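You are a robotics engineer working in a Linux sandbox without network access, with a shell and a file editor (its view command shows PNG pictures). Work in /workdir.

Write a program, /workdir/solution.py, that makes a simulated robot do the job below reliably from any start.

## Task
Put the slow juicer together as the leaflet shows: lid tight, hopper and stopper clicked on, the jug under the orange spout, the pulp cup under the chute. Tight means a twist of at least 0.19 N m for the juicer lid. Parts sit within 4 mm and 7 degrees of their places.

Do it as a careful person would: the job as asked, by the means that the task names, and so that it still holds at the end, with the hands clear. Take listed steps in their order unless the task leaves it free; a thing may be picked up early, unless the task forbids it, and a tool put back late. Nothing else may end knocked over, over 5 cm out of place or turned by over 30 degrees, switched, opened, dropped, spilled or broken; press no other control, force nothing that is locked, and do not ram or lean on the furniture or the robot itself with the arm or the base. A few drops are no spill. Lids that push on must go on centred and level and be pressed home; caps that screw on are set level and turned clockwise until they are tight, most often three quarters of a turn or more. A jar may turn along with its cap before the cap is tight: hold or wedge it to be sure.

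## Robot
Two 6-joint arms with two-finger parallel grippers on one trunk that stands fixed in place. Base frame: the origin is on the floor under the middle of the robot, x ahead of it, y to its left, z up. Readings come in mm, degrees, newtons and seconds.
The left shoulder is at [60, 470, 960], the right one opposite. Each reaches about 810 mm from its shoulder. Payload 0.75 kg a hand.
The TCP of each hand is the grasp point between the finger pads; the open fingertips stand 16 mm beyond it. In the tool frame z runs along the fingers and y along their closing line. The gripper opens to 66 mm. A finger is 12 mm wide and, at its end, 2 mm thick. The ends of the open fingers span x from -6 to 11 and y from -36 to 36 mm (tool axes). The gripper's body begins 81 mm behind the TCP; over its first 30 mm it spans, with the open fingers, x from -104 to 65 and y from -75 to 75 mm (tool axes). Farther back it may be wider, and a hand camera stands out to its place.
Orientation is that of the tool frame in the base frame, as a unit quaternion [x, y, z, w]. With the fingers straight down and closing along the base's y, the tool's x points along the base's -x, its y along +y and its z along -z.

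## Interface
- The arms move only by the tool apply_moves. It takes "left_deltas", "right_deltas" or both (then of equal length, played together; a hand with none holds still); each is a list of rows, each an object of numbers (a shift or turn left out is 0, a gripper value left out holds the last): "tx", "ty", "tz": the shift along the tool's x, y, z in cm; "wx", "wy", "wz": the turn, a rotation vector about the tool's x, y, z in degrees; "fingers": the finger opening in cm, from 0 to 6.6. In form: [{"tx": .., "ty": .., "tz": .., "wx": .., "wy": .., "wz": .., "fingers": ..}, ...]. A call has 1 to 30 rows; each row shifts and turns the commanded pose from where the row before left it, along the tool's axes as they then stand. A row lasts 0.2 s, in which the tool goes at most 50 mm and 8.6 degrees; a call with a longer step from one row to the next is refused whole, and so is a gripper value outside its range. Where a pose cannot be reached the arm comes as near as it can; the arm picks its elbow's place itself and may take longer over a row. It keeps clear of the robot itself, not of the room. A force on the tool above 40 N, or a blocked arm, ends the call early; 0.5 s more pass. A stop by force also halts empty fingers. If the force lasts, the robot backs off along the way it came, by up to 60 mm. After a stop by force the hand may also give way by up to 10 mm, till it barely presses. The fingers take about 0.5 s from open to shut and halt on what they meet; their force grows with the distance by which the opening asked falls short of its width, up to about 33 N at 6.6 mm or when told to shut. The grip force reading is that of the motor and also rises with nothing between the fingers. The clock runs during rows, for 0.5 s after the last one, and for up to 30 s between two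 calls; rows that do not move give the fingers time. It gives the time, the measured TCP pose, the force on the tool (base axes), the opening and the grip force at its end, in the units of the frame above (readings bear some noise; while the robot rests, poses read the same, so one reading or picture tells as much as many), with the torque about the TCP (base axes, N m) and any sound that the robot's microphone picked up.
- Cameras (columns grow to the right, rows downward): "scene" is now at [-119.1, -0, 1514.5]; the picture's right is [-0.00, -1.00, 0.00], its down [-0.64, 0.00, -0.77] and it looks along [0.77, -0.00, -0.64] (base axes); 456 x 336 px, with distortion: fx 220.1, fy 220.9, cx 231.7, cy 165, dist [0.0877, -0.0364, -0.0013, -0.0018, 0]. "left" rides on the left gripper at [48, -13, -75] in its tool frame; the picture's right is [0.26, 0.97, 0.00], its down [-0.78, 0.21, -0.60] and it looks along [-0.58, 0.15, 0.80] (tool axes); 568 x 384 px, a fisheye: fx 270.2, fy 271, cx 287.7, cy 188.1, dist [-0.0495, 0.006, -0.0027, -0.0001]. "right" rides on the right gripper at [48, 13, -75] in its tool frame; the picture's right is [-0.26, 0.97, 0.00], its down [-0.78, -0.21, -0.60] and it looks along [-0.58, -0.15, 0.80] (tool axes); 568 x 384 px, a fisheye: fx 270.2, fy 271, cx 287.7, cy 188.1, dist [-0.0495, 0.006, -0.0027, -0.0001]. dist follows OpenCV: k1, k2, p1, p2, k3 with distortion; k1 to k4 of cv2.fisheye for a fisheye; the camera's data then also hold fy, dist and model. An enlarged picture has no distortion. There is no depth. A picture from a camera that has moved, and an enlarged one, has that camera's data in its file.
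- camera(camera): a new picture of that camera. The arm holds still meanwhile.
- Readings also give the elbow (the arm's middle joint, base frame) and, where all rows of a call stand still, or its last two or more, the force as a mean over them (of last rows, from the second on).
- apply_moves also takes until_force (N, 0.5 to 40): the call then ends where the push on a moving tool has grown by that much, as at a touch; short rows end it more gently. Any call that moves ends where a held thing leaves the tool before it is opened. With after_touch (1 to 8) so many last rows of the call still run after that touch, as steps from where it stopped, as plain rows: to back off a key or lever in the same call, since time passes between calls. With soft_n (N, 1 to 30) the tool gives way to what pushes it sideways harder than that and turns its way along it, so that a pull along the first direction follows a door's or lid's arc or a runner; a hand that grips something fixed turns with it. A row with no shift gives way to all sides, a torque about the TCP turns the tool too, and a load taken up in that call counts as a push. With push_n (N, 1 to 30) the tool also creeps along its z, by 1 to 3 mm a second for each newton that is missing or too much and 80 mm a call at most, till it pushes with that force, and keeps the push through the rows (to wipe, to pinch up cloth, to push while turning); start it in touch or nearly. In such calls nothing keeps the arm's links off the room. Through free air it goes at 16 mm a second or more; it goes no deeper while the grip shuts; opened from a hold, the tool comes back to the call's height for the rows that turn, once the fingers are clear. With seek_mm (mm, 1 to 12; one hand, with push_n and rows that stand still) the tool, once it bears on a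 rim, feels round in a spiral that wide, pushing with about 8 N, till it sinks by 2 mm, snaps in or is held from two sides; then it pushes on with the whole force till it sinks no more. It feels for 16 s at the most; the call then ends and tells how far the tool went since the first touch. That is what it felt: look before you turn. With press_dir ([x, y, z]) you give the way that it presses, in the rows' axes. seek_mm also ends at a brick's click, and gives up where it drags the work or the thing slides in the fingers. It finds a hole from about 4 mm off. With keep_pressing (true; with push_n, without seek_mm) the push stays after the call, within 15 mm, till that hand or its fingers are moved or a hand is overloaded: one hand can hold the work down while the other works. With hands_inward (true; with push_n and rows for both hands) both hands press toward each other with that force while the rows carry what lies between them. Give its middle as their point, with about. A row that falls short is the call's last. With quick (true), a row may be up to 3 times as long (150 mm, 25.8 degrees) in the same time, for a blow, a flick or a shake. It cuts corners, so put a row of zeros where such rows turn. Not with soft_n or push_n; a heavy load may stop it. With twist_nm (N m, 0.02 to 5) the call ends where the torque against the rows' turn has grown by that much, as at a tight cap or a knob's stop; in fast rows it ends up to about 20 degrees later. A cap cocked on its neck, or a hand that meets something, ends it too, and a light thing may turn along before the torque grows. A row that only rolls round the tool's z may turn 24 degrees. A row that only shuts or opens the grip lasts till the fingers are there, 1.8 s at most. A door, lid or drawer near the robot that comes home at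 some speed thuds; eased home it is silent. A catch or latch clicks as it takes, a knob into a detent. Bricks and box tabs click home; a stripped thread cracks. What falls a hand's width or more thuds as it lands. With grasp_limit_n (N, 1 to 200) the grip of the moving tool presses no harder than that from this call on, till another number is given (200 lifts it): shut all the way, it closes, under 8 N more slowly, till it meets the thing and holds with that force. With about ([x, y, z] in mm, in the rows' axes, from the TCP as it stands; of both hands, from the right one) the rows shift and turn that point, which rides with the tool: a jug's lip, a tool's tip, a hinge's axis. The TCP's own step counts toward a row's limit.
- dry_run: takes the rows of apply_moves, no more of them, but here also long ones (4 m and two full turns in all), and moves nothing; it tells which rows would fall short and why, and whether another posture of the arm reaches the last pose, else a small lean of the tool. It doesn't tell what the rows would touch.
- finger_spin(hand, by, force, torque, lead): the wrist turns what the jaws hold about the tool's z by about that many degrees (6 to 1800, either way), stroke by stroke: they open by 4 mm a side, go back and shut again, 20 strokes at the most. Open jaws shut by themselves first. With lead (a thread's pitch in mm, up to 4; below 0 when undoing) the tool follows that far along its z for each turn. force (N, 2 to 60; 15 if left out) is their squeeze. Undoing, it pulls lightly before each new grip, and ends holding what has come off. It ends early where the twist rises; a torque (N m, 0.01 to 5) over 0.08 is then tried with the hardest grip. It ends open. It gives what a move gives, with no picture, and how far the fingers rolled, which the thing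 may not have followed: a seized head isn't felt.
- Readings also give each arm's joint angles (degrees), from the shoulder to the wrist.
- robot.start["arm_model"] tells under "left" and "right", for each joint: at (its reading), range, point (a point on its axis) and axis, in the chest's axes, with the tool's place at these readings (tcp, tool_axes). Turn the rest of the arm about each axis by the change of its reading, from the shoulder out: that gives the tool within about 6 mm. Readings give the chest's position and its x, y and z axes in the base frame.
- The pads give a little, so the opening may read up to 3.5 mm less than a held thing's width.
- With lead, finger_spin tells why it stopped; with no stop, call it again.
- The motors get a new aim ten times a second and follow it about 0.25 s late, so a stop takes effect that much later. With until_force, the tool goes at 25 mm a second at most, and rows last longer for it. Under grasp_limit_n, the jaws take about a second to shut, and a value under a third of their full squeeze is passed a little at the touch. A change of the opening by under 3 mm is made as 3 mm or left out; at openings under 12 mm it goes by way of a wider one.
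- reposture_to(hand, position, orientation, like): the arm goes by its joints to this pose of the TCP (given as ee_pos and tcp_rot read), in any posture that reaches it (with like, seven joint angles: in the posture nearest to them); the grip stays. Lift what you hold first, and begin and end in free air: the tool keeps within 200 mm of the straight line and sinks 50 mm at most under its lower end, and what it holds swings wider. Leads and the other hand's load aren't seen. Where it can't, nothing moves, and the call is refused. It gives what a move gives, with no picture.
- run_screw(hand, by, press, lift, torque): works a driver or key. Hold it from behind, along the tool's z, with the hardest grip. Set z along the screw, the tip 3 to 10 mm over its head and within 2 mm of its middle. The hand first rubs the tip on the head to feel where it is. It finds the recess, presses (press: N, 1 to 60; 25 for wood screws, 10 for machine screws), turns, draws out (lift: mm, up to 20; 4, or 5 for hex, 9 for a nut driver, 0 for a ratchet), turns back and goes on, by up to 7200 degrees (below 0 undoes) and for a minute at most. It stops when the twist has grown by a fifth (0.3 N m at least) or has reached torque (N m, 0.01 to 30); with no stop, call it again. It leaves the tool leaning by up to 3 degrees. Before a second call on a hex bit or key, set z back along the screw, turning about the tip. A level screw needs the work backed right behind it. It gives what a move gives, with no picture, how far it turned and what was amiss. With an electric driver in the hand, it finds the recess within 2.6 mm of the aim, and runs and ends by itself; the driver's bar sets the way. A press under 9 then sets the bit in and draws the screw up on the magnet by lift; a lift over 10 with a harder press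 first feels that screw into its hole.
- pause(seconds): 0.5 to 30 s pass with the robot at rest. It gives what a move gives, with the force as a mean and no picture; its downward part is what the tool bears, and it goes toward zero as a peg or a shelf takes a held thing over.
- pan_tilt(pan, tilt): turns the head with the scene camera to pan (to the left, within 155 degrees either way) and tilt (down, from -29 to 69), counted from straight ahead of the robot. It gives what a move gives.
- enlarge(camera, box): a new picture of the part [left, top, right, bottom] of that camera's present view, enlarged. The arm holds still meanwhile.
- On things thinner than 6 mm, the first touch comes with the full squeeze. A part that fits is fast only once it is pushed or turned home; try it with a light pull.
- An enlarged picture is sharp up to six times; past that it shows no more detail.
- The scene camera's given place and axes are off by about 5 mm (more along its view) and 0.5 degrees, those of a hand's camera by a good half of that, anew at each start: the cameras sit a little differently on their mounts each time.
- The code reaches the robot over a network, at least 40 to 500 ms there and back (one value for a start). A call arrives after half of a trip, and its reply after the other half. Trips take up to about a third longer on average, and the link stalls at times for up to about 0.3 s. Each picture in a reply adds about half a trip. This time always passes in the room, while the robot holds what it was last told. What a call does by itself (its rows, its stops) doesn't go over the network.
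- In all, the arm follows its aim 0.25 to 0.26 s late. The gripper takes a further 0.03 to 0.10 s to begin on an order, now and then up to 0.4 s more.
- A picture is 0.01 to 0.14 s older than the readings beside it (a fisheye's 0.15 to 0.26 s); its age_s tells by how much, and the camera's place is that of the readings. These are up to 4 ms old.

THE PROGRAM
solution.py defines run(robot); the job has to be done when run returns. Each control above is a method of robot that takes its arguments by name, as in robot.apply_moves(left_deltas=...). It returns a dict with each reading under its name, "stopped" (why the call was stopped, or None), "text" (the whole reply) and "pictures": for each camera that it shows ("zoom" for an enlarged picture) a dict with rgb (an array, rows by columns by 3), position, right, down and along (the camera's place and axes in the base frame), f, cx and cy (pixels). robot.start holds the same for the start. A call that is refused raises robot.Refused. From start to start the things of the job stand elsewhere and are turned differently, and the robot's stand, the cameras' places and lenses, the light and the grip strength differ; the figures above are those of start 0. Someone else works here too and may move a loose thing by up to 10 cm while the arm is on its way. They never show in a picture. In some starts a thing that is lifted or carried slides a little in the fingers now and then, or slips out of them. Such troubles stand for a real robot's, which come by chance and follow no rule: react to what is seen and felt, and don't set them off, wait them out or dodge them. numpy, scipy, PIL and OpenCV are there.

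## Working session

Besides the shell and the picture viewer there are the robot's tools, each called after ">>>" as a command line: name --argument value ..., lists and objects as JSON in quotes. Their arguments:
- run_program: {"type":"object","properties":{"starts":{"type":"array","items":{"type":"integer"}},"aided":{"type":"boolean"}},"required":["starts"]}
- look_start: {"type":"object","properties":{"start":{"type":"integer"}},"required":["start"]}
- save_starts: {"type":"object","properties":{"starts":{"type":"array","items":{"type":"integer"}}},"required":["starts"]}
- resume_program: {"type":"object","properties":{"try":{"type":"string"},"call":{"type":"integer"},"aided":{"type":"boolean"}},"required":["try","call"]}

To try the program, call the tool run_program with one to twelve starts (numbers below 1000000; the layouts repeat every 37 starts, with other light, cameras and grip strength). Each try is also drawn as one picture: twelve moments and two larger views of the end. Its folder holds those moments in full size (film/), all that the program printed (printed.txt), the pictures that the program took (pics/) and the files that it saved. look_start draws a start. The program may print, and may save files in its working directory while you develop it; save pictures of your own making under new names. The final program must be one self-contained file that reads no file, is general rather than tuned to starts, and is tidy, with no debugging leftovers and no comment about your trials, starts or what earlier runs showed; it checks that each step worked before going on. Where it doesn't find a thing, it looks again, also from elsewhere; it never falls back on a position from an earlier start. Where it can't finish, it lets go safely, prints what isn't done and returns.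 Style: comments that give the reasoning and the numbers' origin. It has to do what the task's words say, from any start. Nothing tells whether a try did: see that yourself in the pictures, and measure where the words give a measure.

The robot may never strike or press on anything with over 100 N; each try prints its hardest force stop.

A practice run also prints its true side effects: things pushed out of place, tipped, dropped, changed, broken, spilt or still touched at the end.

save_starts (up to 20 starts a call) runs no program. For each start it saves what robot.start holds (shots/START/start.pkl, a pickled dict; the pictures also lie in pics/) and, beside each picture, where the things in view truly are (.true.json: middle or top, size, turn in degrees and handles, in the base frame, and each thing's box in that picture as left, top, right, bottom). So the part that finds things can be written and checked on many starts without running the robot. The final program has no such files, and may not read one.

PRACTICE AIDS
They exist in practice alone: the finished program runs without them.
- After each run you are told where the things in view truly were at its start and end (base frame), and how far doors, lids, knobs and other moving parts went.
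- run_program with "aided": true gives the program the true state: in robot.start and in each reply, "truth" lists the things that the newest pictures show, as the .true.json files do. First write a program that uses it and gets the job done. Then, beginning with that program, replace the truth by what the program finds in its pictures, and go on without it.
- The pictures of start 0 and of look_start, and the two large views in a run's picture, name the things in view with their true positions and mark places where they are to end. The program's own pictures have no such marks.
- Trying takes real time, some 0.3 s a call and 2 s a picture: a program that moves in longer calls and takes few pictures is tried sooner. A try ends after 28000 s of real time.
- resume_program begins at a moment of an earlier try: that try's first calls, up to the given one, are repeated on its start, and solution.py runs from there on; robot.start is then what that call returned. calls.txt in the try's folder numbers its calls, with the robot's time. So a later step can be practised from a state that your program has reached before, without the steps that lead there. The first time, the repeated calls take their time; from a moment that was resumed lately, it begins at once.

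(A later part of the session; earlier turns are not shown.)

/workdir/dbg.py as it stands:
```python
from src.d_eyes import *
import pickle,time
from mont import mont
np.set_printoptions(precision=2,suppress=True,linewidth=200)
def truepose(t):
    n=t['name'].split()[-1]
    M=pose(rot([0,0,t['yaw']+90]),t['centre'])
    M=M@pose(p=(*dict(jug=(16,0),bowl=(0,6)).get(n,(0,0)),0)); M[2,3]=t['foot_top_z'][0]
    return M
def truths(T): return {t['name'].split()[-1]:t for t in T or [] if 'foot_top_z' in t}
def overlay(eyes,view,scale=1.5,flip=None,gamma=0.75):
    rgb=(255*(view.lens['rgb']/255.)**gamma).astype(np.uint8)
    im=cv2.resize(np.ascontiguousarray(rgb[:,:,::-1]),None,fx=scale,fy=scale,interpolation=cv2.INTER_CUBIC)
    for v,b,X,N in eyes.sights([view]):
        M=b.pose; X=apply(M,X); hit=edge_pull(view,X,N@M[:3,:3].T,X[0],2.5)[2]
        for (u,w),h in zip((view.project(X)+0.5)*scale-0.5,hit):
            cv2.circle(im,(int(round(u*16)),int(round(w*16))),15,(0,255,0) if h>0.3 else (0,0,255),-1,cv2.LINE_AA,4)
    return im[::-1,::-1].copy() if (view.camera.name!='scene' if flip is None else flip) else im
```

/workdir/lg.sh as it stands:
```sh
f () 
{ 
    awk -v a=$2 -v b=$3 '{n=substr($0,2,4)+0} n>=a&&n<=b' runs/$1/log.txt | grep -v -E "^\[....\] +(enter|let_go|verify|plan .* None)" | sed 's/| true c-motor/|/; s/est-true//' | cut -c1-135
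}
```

>>> run_program --starts '[37,19,3,8,9,11]' --aided true

```text
start 37: the program ran to its end; ended at 1537 s after 876 calls; force stops 0; side effects: none; picture: runs/038_start37/film.png
truly, at the start (base frame, mm): juice jug middle [425.0, -383.0, 803.0], turned -24.0 degrees; froth sieve middle [438.0, -194.0, 772.0], turned 168.0 degrees; pulp cup middle [479.0, 232.0, 807.0], turned 95.0 degrees; juicer bowl middle [604.0, -31.0, 796.0], turned -90.0 degrees; wiper cage middle [604.0, 165.0, 788.0], turned -90.0 degrees; juicer strainer middle [674.0, 332.0, 791.0], turned 53.0 degrees; juicer auger middle [520.0, 403.0, 782.0], turned -9.0 degrees; juicer pusher middle [430.0, 403.0, 795.0], turned 2.0 degrees; spout stopper middle [406.0, 227.0, 771.0], turned -106.0 degrees; juicer lid middle [590.0, -257.0, 794.0], turned -166.0 degrees; juicer hopper middle [642.0, -411.0, 782.0], turned -13.0 degrees; juicer motor middle [421.0, -30.0, 838.0], turned -90.0 degrees; long bamboo board middle [506.0, -30.0, 751.0], turned -90.0 degrees
truly, at the end (base frame, mm): juice jug middle [404.0, -143.0, 803.0], turned -91.0 degrees; froth sieve middle [419.0, -143.0, 844.0], turned 169.0 degrees; pulp cup middle [421.0, 80.0, 807.0], turned 77.0 degrees; juicer bowl middle [421.0, -36.0, 921.0], turned -89.0 degrees; wiper cage middle [421.0, -29.0, 921.0], turned -90.0 degrees; juicer strainer middle [421.0, -28.0, 924.0], turned 22.0 degrees; juicer pusher middle [422.0, -30.0, 1021.0], turned -146.0 degrees; spout stopper middle [422.0, -134.0, 906.0], turned -105.0 degrees; juicer lid middle [421.0, -30.0, 983.0], turned -35.0 degrees; juicer hopper middle [421.0, -29.0, 1031.0], turned 48.0 degrees
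Trying again: the pusher does not sit right.
The juicer is put together.

start 19: the program ran to its end; ended at 628 s after 293 calls; force stops 0; side effects: none; picture: runs/038_start19/film.png
truly, at the start (base frame, mm): juice jug middle [348.0, -361.0, 803.0], turned 0.0 degrees; froth sieve middle [418.0, -229.0, 772.0], turned -121.0 degrees; pulp cup middle [403.0, 404.0, 801.0], turned -106.0 degrees; juicer bowl middle [554.0, -31.0, 796.0], turned -90.0 degrees; wiper cage middle [554.0, 165.0, 788.0], turned -90.0 degrees; juicer strainer middle [535.0, 301.0, 791.0], turned 95.0 degrees; juicer auger middle [426.0, 192.0, 794.0], turned -90.0 degrees; juicer pusher middle [311.0, 212.0, 807.0], turned 124.0 degrees; spout stopper middle [642.0, 271.0, 756.0], turned -153.0 degrees; juicer lid middle [554.0, -245.0, 794.0], turned -90.0 degrees; juicer hopper middle [529.0, -459.0, 776.0], turned 82.0 degrees; juicer motor middle [371.0, -30.0, 838.0], turned -90.0 degrees; long bamboo board middle [456.0, -30.0, 751.0], turned -90.0 degrees
truly, at the end (base frame, mm): juice jug middle [354.0, -144.0, 803.0], turned -86.0 degrees; froth sieve middle [370.0, -142.0, 844.0], turned -100.0 degrees; pulp cup middle [370.0, 80.0, 807.0], turned -154.0 degrees; juicer bowl middle [370.0, -37.0, 921.0], turned -91.0 degrees; wiper cage middle [554.0, 169.0, 788.0], turned -91.0 degrees; juicer strainer middle [500.0, 33.0, 791.0], turned 66.0 degrees; juicer auger middle [426.0, 192.0, 794.0], turned -90.0 degrees; juicer pusher middle [311.0, 212.0, 807.0], turned 124.0 degrees; spout stopper middle [642.0, 271.0, 756.0], turned -153.0 degrees; juicer lid middle [554.0, -245.0, 794.0], turned -90.0 degrees; juicer hopper middle [529.0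, -459.0, 776.0], turned 82.0 degrees
Trying again: the bowl did not come along.
Trying again: the stopper is not where it was.
Trying again: there is no way to bring the stopper to its place.
Trying again: there is no way to bring the stopper to its place.

start 3: the program ran to its end; ended at 1412 s after 861 calls; force stops 0; side effects: none; picture: runs/038_start3/film.png
truly, at the start (base frame, mm): juice jug middle [366.0, -404.0, 798.0], turned -62.0 degrees; froth sieve middle [329.0, -175.0, 772.0], turned -13.0 degrees; pulp cup middle [337.0, 392.0, 807.0], turned 170.0 degrees; juicer bowl middle [554.0, 19.0, 796.0], turned -90.0 degrees; wiper cage middle [554.0, 215.0, 788.0], turned -90.0 degrees; juicer strainer middle [566.0, 400.0, 791.0], turned 11.0 degrees; juicer auger middle [426.0, 242.0, 794.0], turned -90.0 degrees; juicer pusher middle [328.0, 242.0, 807.0], turned -90.0 degrees; spout stopper middle [560.0, 309.0, 771.0], turned 102.0 degrees; juicer lid middle [530.0, -190.0, 794.0], turned -99.0 degrees; juicer hopper middle [570.0, -359.0, 782.0], turned -3.0 degrees; juicer motor middle [371.0, 20.0, 838.0], turned -90.0 degrees; long bamboo board middle [456.0, 20.0, 751.0], turned -90.0 degrees
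truly, at the end (base frame, mm): juice jug middle [355.0, -92.0, 803.0], turned -91.0 degrees; froth sieve middle [372.0, -93.0, 844.0], turned -28.0 degrees; pulp cup middle [372.0, 131.0, 807.0], turned 155.0 degrees; juicer bowl middle [371.0, 14.0, 921.0], turned -90.0 degrees; wiper cage middle [372.0, 21.0, 921.0], turned -91.0 degrees; juicer strainer middle [372.0, 21.0, 924.0], turned -34.0 degrees; juicer pusher middle [371.0, 19.0, 1021.0], turned -143.0 degrees; spout stopper middle [371.0, -85.0, 906.0], turned -19.0 degrees; juicer lid middle [371.0, 20.0, 983.0], turned 17.0 degrees; juicer hopper middle [371.0, 20.0, 1031.0], turned 58.0 degrees
The juicer is put together.

start 8: the program ran to its end; ended at 1536 s after 919 calls; force stops 0; side effects: none; picture: runs/038_start8/film.png
truly, at the start (base frame, mm): juice jug middle [395.0, -310.0, 803.0], turned -179.0 degrees; froth sieve middle [456.0, -198.0, 772.0], turned -90.0 degrees; pulp cup middle [489.0, 357.0, 807.0], turned 24.0 degrees; juicer bowl middle [604.0, 19.0, 796.0], turned -90.0 degrees; wiper cage middle [581.0, 206.0, 788.0], turned 85.0 degrees; juicer strainer middle [647.0, 432.0, 787.0], turned -42.0 degrees; juicer auger middle [476.0, 242.0, 794.0], turned -90.0 degrees; juicer pusher middle [379.0, 258.0, 807.0], turned -93.0 degrees; spout stopper middle [402.0, 427.0, 759.0], turned 83.0 degrees; juicer lid middle [604.0, -195.0, 794.0], turned -90.0 degrees; juicer hopper middle [549.0, -402.0, 777.0], turned 5.0 degrees; juicer motor middle [421.0, 20.0, 838.0], turned -90.0 degrees; long bamboo board middle [506.0, 20.0, 751.0], turned -90.0 degrees
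truly, at the end (base frame, mm): juice jug middle [405.0, -94.0, 803.0], turned -88.0 degrees; froth sieve middle [421.0, -93.0, 844.0], turned -83.0 degrees; pulp cup middle [420.0, 132.0, 807.0], turned -3.0 degrees; juicer bowl middle [421.0, 14.0, 921.0], turned -90.0 degrees; wiper cage middle [422.0, 20.0, 921.0], turned 89.0 degrees; juicer strainer middle [423.0, 21.0, 924.0], turned -99.0 degrees; juicer pusher middle [422.0, 20.0, 1021.0], turned -17.0 degrees; spout stopper middle [421.0, -85.0, 906.0], turned -9.0 degrees; juicer lid middle [421.0, 20.0, 983.0], turned 38.0 degrees; juicer hopper middle [421.0, 20.0, 1031.0], turned 136.0 degrees
Trying again: the cup is not where it was.
The juicer is put together.

start 9: the program ran to its end; ended at 1554 s after 876 calls; force stops 0; side effects: none; picture: runs/038_start9/film.png
truly, at the start (base frame, mm): juice jug middle [357.0, -324.0, 803.0], turned -38.0 degrees; froth sieve middle [324.0, -160.0, 772.0], turned 128.0 degrees; pulp cup middle [293.0, 406.0, 807.0], turned -156.0 degrees; juicer bowl middle [554.0, 19.0, 796.0], turned -90.0 degrees; wiper cage middle [554.0, 215.0, 788.0], turned -90.0 degrees; juicer strainer middle [641.0, 365.0, 788.0], turned -28.0 degrees; juicer auger middle [426.0, 242.0, 794.0], turned -90.0 degrees; juicer pusher middle [321.0, 286.0, 807.0], turned -141.0 degrees; spout stopper middle [388.0, 334.0, 771.0], turned 46.0 degrees; juicer lid middle [522.0, -203.0, 794.0], turned -99.0 degrees; juicer hopper middle [517.0, -378.0, 782.0], turned -55.0 degrees; juicer motor middle [371.0, 20.0, 838.0], turned -90.0 degrees; long bamboo board middle [456.0, 20.0, 751.0], turned -90.0 degrees
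truly, at the end (base frame, mm): juice jug middle [353.0, -91.0, 803.0], turned -92.0 degrees; froth sieve middle [369.0, -91.0, 844.0], turned 178.0 degrees; pulp cup middle [373.0, 129.0, 807.0], turned 175.0 degrees; juicer bowl middle [371.0, 14.0, 921.0], turned -90.0 degrees; wiper cage middle [371.0, 20.0, 921.0], turned -91.0 degrees; juicer strainer middle [372.0, 21.0, 924.0], turned -72.0 degrees; juicer pusher middle [372.0, 20.0, 1021.0], turned -79.0 degrees; spout stopper middle [372.0, -85.0, 906.0], turned 163.0 degrees; juicer lid middle [371.0, 20.0, 983.0], turned 17.0 degrees; juicer hopper middle [371.0, 20.0, 1031.0], turned -71.0 degrees
The juicer is put together.

start 11: the program ran to its end; ended at 1902 s after 996 calls; force stops 0; side effects: none; picture: runs/038_start11/film.png
truly, at the start (base frame, mm): juice jug middle [382.0, -401.0, 799.0], turned -104.0 degrees; froth sieve middle [427.0, -165.0, 772.0], turned 16.0 degrees; pulp cup middle [412.0, 400.0, 807.0], turned 171.0 degrees; juicer bowl middle [604.0, 19.0, 796.0], turned -90.0 degrees; wiper cage middle [604.0, 215.0, 788.0], turned -90.0 degrees; juicer strainer middle [694.0, 395.0, 786.0], turned 70.0 degrees; juicer auger middle [476.0, 242.0, 794.0], turned -90.0 degrees; juicer pusher middle [518.0, 443.0, 795.0], turned -179.0 degrees; spout stopper middle [380.0, 295.0, 771.0], turned 28.0 degrees; juicer lid middle [604.0, -195.0, 794.0], turned -90.0 degrees; juicer hopper middle [625.0, -356.0, 782.0], turned -106.0 degrees; juicer motor middle [421.0, 20.0, 838.0], turned -90.0 degrees; long bamboo board middle [506.0, 20.0, 751.0], turned -90.0 degrees
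truly, at the end (base frame, mm): juice jug middle [403.0, -94.0, 803.0], turned -90.0 degrees; froth sieve middle [419.0, -93.0, 844.0], turned 31.0 degrees; pulp cup middle [422.0, 131.0, 807.0], turned 125.0 degrees; juicer bowl middle [420.0, 14.0, 921.0], turned -92.0 degrees; wiper cage middle [422.0, 21.0, 921.0], turned -93.0 degrees; juicer strainer middle [422.0, 20.0, 924.0], turned 25.0 degrees; juicer pusher middle [421.0, 21.0, 1021.0], turned -137.0 degrees; spout stopper middle [417.0, -84.0, 906.0], turned -18.0 degrees; juicer lid middle [421.0, 21.0, 983.0], turned 20.0 degrees; juicer hopper middle [421.0, 21.0, 1031.0], turned -3.0 degrees
Trying again: the lid slipped out of the fingers.
The juicer is put together.
```

```bash
cd /workdir; for s in 37 19 3 8 9 11; do echo == $s; grep -E "MOVED|GONE|refind|PRINT|left the tool|>> .*(force|block|thud)" runs/038_start$s/log.txt | cut -c1-130 | head -16; done
```

```text
== 37
[  97]     refind jug True
[ 100]     refind jug True
[ 230]     refind bowl True
[ 233]     refind bowl True
[ 421]     refind cage True
[ 424]     refind cage True
[ 715]     MOVED stopper [ 4. -1.  0.] tilt 0 0
[ 863] PRINT Trying again: the pusher does not sit right.
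[ 876] PRINT The juicer is put together.
== 19
[  72]     refind jug True
[  75]     refind jug True
[ 173]     refind bowl True
[ 174]      MOVED bowl [-25.  17.   0.] tilt 0 0
[ 176]     refind bowl True
[ 177]      MOVED bowl [-10.  10.   0.] tilt 0 0
[ 183] PRINT Trying again: the bowl did not come along.
[ 200]     refind bowl True
[ 203]     refind bowl True
[ 260]      refind stopper True
[ 260] PRINT Trying again: the stopper is not where it was.
[ 293] PRINT Trying again: there is no way to bring the stopper to its place.
[ 293] PRINT Trying again: there is no way to bring the stopper to its place.
== 3
[  97]     refind jug True
[ 100]     refind jug True
[ 205]     refind bowl True
[ 208]     refind bowl True
[ 253]     GONE [('hopper', 0.16)]
[ 254]     refind hopper True
[ 392]     refind cage True
[ 395]     refind cage True
[ 691]     MOVED stopper [4. 0. 1.] tilt 0 0
[ 861] PRINT The juicer is put together.
== 8
[  18]      MOVED cup [-76.  -8.   0.] tilt 0 0
[  20]      GONE [('cup', 0.13)]
[  21]      refind cup True
[  21] PRINT Trying again: the cup is not where it was.
[ 135]     refind jug True
[ 138]     refind jug True
[ 230]     refind bowl True
[ 233]     refind bowl True
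[ 236]      MOVED bowl [-4.  2.  0.] tilt 0 0
[ 417]     refind cage True
[ 420]     refind cage True
[ 465]      MOVED stopper [2. 1. 8.] tilt 0 3
[ 466]      MOVED cage [-1. -3. -3.] tilt 3 0
[ 466]      MOVED stopper [ 0. -1. -8.] tilt 3 0
[ 482]      MOVED strainer [3. 4. 1.] tilt 16 17
[ 712]     MOVED stopper [-5.  0.  0.] tilt 0 0
== 9
[  94]     refind jug True
[  97]     refind jug True
[ 222]     refind bowl True
[ 225]     refind bowl True
[ 400]     MOVED stopper [ 0.  1. -1.] tilt 7 1
[ 417]     refind cage True
[ 420]     refind cage True
[ 674]     MOVED stopper [-4.  1.  0.] tilt 0 0
[ 692]     MOVED stopper [5. 0. 0.] tilt 0 0
[ 876] PRINT The juicer is put together.
== 11
[ 119]     refind jug True
[ 122]     refind jug True
[ 258]     refind bowl True
[ 261]     refind bowl True
[ 274]      GONE [('pusher', 0.21)]
[ 275]      refind pusher False
[ 458]     refind cage True
[ 461]     refind cage True
[ 708]     >> apply_moves stopped in row 6 (right hand): the held thing left the tool; the commanded  []
[ 708] PRINT Trying again: the lid slipped out of the fingers.
[ 996] PRINT The juicer is put together.
```

```bash
cd /workdir; . ./lg.sh; f 038_start19 165 215; echo; f 038_start8 440 490 ; echo; f 038_start37 845 876 | grep -v "^.......    [a-z]*: "; echo;  f 038_start11 695 760 | grep -v "^.......    [a-km-z]*: "
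```

```text
[ 167]     look sieve off [-1.   0.2  0.3] lean 0.6 yaw 15 sup 0.93/0.70 | [  -1. -112.] foot 829.0 tilt 0
[ 169] == FIT bowl t 313.4 cpu 72 01:52:58
[ 169]   plan bowl right cost 0.2 turn 0 pad [ 29. -50.  69.] lean 30
[ 169] pick right bowl [ 26. -52.  79.] 
[ 173]     look bowl bowl:  [-0.8  5.6  0.3] lean 0.1/0 yaw -0.2/0 foot 757.3/757.0 sup 0.77
[ 173]     refind bowl True
[ 174]      MOVED bowl [-25.  17.   0.] tilt 0 0
[ 176]     look bowl bowl:  [-0.4  5.6  0.5] lean 0.1/0 yaw 0.0/0 foot 757.5/757.0 sup 0.72
[ 176]     refind bowl True
[ 177]      MOVED bowl [-10.  10.   0.] tilt 0 0
[ 180]    held gap 0.0 grip 25.8 F [1.7 1.2 2.6] q [42.  59.  51.7 -7.1 38.7 15.3]
[ 183]    look bowl bowl:  [ 6.8 -8.2 26.6] lean 1.5/0 yaw 0.1/-1 foot 783.5/757.0 sup 0.15
[ 183]  !! Trouble('the bowl did not come along')
[ 183] PRINT Trying again: the bowl did not come along.
[ 183] recover 
[ 184]  put_away right 
[ 184]   set_down right [529.  -2. 757.] 
[ 187]      look bowl bowl:  [ 7.4 -5.7 25.2] lean 0.9/0 yaw 0.1/-1 foot 782.2/757.0 sup 0.16
[ 189]      lowered to -1.5 of 0 F [2.3 3.5 4.4]
[ 194]      look bowl bowl:  [-0.6  6.   0.4] lean 0.1/0 yaw -1.4/-1 foot 757.4/757.0 sup 0.74
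[ 196] == FIT bowl t 373.6 cpu 83 01:53:52
[ 196]   plan bowl left cost 0.2 turn 0 pad [41. 41. 69.] lean 30
[ 196] pick left bowl [39. 44. 79.] 
[ 200]     look bowl bowl:  [-0.5  6.1  0.1] lean 0.1/0 yaw -1.4/-1 foot 757.1/757.0 sup 0.79
[ 200]     refind bowl True
[ 203]     look bowl bowl:  [-0.5  6.1  0.2] lean 0.1/0 yaw -1.4/-1 foot 757.2/757.0 sup 0.75
[ 203]     refind bowl True
[ 207]    held gap 3.0 grip 33.1 F [ 12.9 -10.6   1.8] q [-38.6  58.3  53.1  -8.8  36.1  11.3]
[ 212]    look bowl bowl:  [0.4 5.2 0.1] lean 1.1/1 yaw -2.5/-2 foot 862.2/860.0 sup 0.74
[ 213] insert left bowl 0 

[ 445]     look cage off [-0.3  0.2 78.7] lean 0.4 yaw -1 sup 0.85/0.81 | [-1.  1.] foot 968.0 tilt 0
[ 460]    lowered to 20.7 of 21.0 F [ 1. -3.  5.]
[ 464]    look cage off [ 0.5  0.  20.3] lean 0.4 yaw -0 sup 0.75/0.82 | [0. 1.] foot 910.0 tilt 0
[ 465]      MOVED stopper [2. 1. 8.] tilt 0 3
[ 466]      MOVED cage [-1. -3. -3.] tilt 3 0
[ 466]      MOVED stopper [ 0. -1. -8.] tilt 3 0
[ 469]     look cage off [ 0.5 -0.  -0.4] lean 0.1 yaw -1 sup 0.75/0.84 | [0. 1.] foot 890.0 tilt 0
[ 471] == FIT strainer t 795.7 cpu 201 02:03:19
[ 471]   plan strainer left cost 2.0 turn -60 pad [-35.  35.  66.] lean 20
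[ 471] pick left strainer [-39.  32.  75.] 
[ 475]     look strainer strainer:  [-2.2  0.2  0.6] lean 15.9/16 yaw -0.1/48 foot 754.9/734.0 sup 0.83
[ 478]     look strainer strainer:  [-2.2  0.2  0.6] lean 15.9/16 yaw -0.1/48 foot 754.9/734.0 sup 0.86
[ 482]      MOVED strainer [3. 4. 1.] tilt 16 17
[ 482]    held gap 9.0 grip 32.9 F [-4.3  1.1  0.5] q [  0.1  52.1  64.    1.1  52.6 134. ]
[ 485]    look strainer strainer:  [-2.8  0.2  0. ] lean 17.1/17 yaw 2.7/54 foot 795.5/773.0 sup 0.89
[ 487] insert left strainer -60 
[ 490]    look strainer off [  6.9   6.3 101.8] lean 4.6 yaw -59 sup 0.93/0.84 | [5. 5.] foot 986.0 tilt 5

[ 854]    lowered to -1.0 of 0.0 F [ 2.2 -4.9 12.4]
[ 858]    look pusher off [ 0.8 -2.6 -1.1] lean 0.9 yaw 150 sup 0.80/0.82 | [1. 0.] foot 971.0 tilt 0
[ 863]     look pusher off [ 0.9 -2.3 -1. ] lean 0.8 yaw 150 sup 0.78/0.89 | [ 1. -1.] foot 971.0 tilt 0
[ 863]   !! Trouble('the pusher does not sit right')
[ 863] PRINT Trying again: the pusher does not sit right.
[ 863] recover 
[ 868] == FIT pusher t 1534.5 cpu 309 02:15:07
[ 868] survey 
[ 876]    board:  [ 1.5  5.2 -0.3] lean 0.1/0 yaw 0.2/0 foot 744.7/745.0 sup 0.75
[ 876]    motor:  [2.  5.7 0.7] lean 0.1/0 yaw 0.4/0 foot 757.7/757.0 sup 0.93
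[ 876]    cup:  [2.1 6.5 0.5] lean 0.1/0 yaw -19.7/167 foot 757.5/757.0 sup 0.96
[ 876]    jug:  [2.4 5.8 0.3] lean 0.4/0 yaw -0.5/-1 foot 757.4/757.0 sup 0.62
[ 876]    sieve:  [2.2 5.7 0.1] lean 0.3/0 yaw -0.6/-101 foot 829.1/829.0 sup 0.96
[ 876]    bowl:  [1.  6.8 0.8] lean 0.1/0 yaw 0.4/1 foot 882.8/882.0 sup 0.75
[ 876]    stopper:  [0.7 5.6 0.5] lean 0.3/0 yaw -1.0/-15 foot 892.5/892.0 sup 0.82
[ 876]    cage:  [1.3 6.3 0.5] lean 0.0/0 yaw 0.5/0 foot 890.5/890.0 sup 0.37
[ 876]    strainer:  [1.2 5.8 0.6] lean 0.1/0 yaw -28.7/112 foot 890.6/890.0 sup 0.81
[ 876]    auger:  [0.9 5.8 1.4] lean 0.2/0 yaw 90.3/-172 foot 892.9/892.0 sup 0.77
[ 876]    lid:  [1.2 7.  0.6] lean 0.1/0 yaw 31.5/55 foot 946.6/946.0 sup 0.85
[ 876]    hopper:  [2.2 5.7 0.4] lean 0.2/0 yaw 60.3/138 foot 1006.4/1006.0 sup 0.90
[ 876]    pusher:  [ 2.9  6.5 -0.1] lean 0.6/0 yaw -149.5/-56 foot 970.4/971.0 sup 0.78
[ 876] recover 
[ 876] PRINT The juicer is put together.
[ 876] END t 1534.5 cpu 310 02:15:11

[ 695]     look auger off [ 1.6 -1.6 -0.1] lean 1.7 yaw -1 sup 0.80/0.81 | [0. 0.] foot 892.0 tilt 0
[ 697] == FIT lid t 1318.4 cpu 292 02:11:19
[ 697]   plan lid right cost 0.4 turn 30 pad [ 0.  0. 50.] lean 30
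[ 697] pick right lid [-3. -2. 60.] 
[ 701]     look lid lid:  [-2.3  4.8  0. ] lean 0.2/0 yaw -1.2/0 foot 757.0/757.0 sup 0.92
[ 704]     look lid lid:  [-2.3  4.8  0. ] lean 0.2/0 yaw -1.1/0 foot 757.0/757.0 sup 0.90
[ 707]    held gap 49.0 grip 33.1 F [ 9.   3.9 -1.2] q [25.8 54.1 65.4  3.9 31.2 -6.5]
[ 708]     >> apply_moves stopped in row 6 (right hand): the held thing left the tool; the commanded  []
[ 708]  !! Trouble('the lid slipped out of the fingers')
[ 708] PRINT Trying again: the lid slipped out of the fingers.
[ 708] recover 
[ 713] survey 
[ 721]    board:  [-3.8  4.4 -0.2] lean 0.1/0 yaw 0.3/0 foot 744.8/745.0 sup 0.67
[ 721]    motor:  [-3.4  4.1  0.7] lean 0.2/0 yaw -0.6/0 foot 757.7/757.0 sup 0.93
[ 721]    cup:  [-4.2  4.1  0.4] lean 0.1/0 yaw -47.8/-145 foot 757.4/757.0 sup 0.92
[ 721]    jug:  [-2.8  3.2  0.6] lean 0.4/0 yaw -0.8/0 foot 757.7/757.0 sup 0.69
[ 721]    sieve:  [-2.7  3.   0. ] lean 0.4/0 yaw 13.6/121 foot 829.1/829.0 sup 0.95
[ 721]    bowl:  [-3.8  4.1  0.7] lean 0.1/0 yaw -2.1/-3 foot 882.7/882.0 sup 0.86
[ 721]    stopper:  [-2.6  3.   0.4] lean 0.6/0 yaw -48.4/72 foot 892.4/892.0 sup 0.94
[ 721]    cage:  [-3.5  3.2  0.5] lean 0.1/0 yaw -2.6/-3 foot 890.5/890.0 sup 0.39
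[ 721]    strainer:  [-3.3  3.7  0.5] lean 0.1/0 yaw -46.5/114 foot 890.5/890.0 sup 0.91
[ 721]    auger:  [-3.2  3.4  1.4] lean 0.6/0 yaw -1.9/7 foot 892.9/892.0 sup 0.85
[ 721]    lid:  [-2.3  4.8 -0.2] lean 0.1/0 yaw -0.0/-1 foot 756.8/757.0 sup 0.89
[ 721]    hopper:  [-1.   4.2 -0.1] lean 1.5/0 yaw 1.1/-16 foot 756.9/757.0 sup 0.72
[ 721]    pusher:  [-5.6  5.5  0.5] lean 0.1/0 yaw 0.0/-89 foot 745.0/745.0 sup 0.77
[ 721] == FIT lid t 1353.7 cpu 298 02:11:48
[ 721]   plan lid right cost 0.4 turn 30 pad [ 0.  0. 50.] lean 30
[ 721] pick right lid [-3. -2. 60.] 
[ 725]     look lid lid:  [-2.5  4.6  0. ] lean 0.1/0 yaw -0.0/-1 foot 757.0/757.0 sup 0.92
[ 728]     look lid lid:  [-2.6  4.6  0.1] lean 0.1/0 yaw 0.0/-1 foot 757.1/757.0 sup 0.90
[ 730]    held gap 48.6 grip 33.4 F [-0.9 -1.   0.5] q [ 25.1  53.9  66.    6.4  31.  -10.2]
[ 733]    look lid lid:  [-2.2  4.3 -0.2] lean 0.1/0 yaw 0.1/-2 foot 791.8/791.0 sup 0.87
[ 734] insert right lid 30 
[ 737]    look lid off [ 4.8 -1.3 48.7] lean 1.1 yaw 29 sup 0.83/0.82 | [ 4. -1.] foot 993.0 tilt 1
[ 741]     look lid off [ 1.  -2.5 22.4] lean 0.1 yaw 30 sup 0.82/0.83 | [ 1. -2.] foot 968.0 tilt 0
[ 749]     look lid off [ 1.  -1.4 25.3] lean 0.3 yaw 30 sup 0.83/0.82 | [ 1. -1.] foot 971.0 tilt 0
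[ 757]     look lid off [ 0.8 -0.9 25. ] lean 0.6 yaw 30 sup 0.83/0.84 | [ 1. -1.] foot 970.0 tilt 1
```

```bash
cd /workdir; cat runs/03[4-8]_*/log.txt | awk '/ pick /{n=$(NF>4?5:4)} /pick (left|right)/{for(i=1;i<=NF;i++) if($i=="pick") n=$(i+2)} /steady_bowl/{n="steady"} /held gap/{for(i=1;i<=NF;i++) if($i=="gap") print n,$(i+1)}' | sort -k1,1 -k2,2n | awk '{a[$1]=a[$1]" "$2} END{for(k in a) print k":"a[k]}' | cut -c1-170; ls runs/038_start19/ck*; sed -n 70,120p fake.py
```

```text
sieve: 8.0 8.4 8.6 8.8 8.9 9.2 9.3 9.4 9.4 9.5 9.5 9.6 9.6 9.7 9.7 10.0 10.2
strainer: 8.1 8.3 8.3 8.4 9.0 9.0 9.1 9.4 9.5
hopper: 2.5 2.8 3.1 3.3 3.8 3.9 4.1 4.2
lid: 48.6 48.6 48.8 48.8 48.9 48.9 49.0 49.2 49.3
auger: 15.7 15.8 15.8 15.9 15.9 16.0 16.0 16.1
4.2: 
3.8: 
stopper: 21.2 21.3 21.3 21.3 21.4 21.4 21.4 21.4 21.4 21.4 21.4 21.4 21.4 21.4 21.5 21.6 21.6 21.6 21.6 21.7 21.8
4.5:  
jug: 2.1 2.4 2.4 2.6 2.6 2.6 2.6 2.7 2.8 2.9 3.0 3.1
cup: 2.4 2.4 2.4 2.7 2.7 2.7 2.8 2.8 2.8 2.9 2.9 2.9 3.1 3.4 3.6
pusher: 24.9 25.0 25.0 25.1 25.2 25.2 25.5 25.6 25.7
cage: 2.0 2.1 2.1 2.2 2.6 3.0 3.1 3.4
bowl: 0.0 2.9 3.0 3.2 3.2 3.3 3.4 3.5 3.5 3.7 3.8 3.8 4.2
steady: 2.9 3.0 3.1 3.1 3.1 3.1 3.1 3.2 3.2 3.4
3.1: 
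runs/038_start19/ck_0016_cup.pkl
runs/038_start19/ck_0068_jug.pkl
runs/038_start19/ck_0118_sieve.pkl
runs/038_start19/ck_0169_bowl.pkl
runs/038_start19/ck_0196_bowl.pkl
runs/038_start19/ck_0256_stopper.pkl
runs/038_start19/ck_0265_stopper.pkl
runs/038_start19/ck_0293_stopper.pkl
def say(t):
    if V: W['notes'].append(''.join(f'{f.name}:{f.lineno} ' for f in traceback.extract_tb(sys.exc_info()[2])))
    if not t.startswith('The juicer'): W['notes'].append(f'!!{W["cur"]}: '+t.replace('Trying again: ',''))
    if sum(n.startswith('!!') for n in W['notes'])>2: raise SystemExit
G.print=say
def make(k):
    rng=np.random.default_rng(k); J=G.Job(R()); W.update(J=J,notes=[],n=0,len=0,tw=0,cur='',click=0)
    for a in J.arms:
        J.belief.x[a.offset]=rng.normal(size=6)*[.7,1,1,2,2.5,2]; J.belief.x[a.stand]=rng.normal(size=6)*[8,5,5,.3,.5,.2]
    T=LAY[k%20]; m=np.array(T['motor']['centre'])*[1,1,0]
    new=m if k<20 else np.array([rng.choice([371,421,471,471]),rng.choice([-80,-30,20,70,120]),0])
    J.things['board'].put(pose(p=new+(85,0,745)),six(0,0)); J.things['motor'].put(pose(p=new+(0,0,757)),six(0,0))
    S=Search(J.eyes,[])
    for n in PARTS:
        t=T.get(n) or LAY[0][n]; M=truepose(t); c=np.array([*(M[:2,3]-m[:2]+new[:2]),0]); sh=SHAPES[n]
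        A=spin(yaw(M) if k<20 or n in('bowl','cage') else rng.uniform(0,360)); w=rng.uniform(0,360)
        if t['tilt']>45 or (k>=20 and n in('stopper','pusher') and rng.random()<.2): A=spin(w)@hinge(1,lying_tilts(sh)[0])
        elif t['tilt']>5:
            o=c-new-(85,0,0); w=90*np.sign(o[1]) if abs(o[1])-400>abs(o[0])-170 else 90-90*np.sign(o[0]); A=spin(w)@hinge(1,t['tilt'])@spin(-w)@A
        J.things[n].put(S.rested(sh,A,c[None])[0],six(0,0))
    for b in J.things.values(): b.support=.8
    return J,new
if __name__=='__main__':
  for k in (range(int(sys.argv[1]),int(sys.argv[2])+1) if sys.argv[2]!="-" else map(int,sys.argv[1].split(","))):
    J,new=make(k); t=time.process_time()
    try: J.assemble()
    except SystemExit: pass
    except Exception: W['notes'].append(traceback.format_exc()[-400:])
    print(k,new[:2].astype(int),W['n'],f'{time.process_time()-t:.0f}s','; '.join(dict.fromkeys(W['notes']))[:330],flush=True)
```

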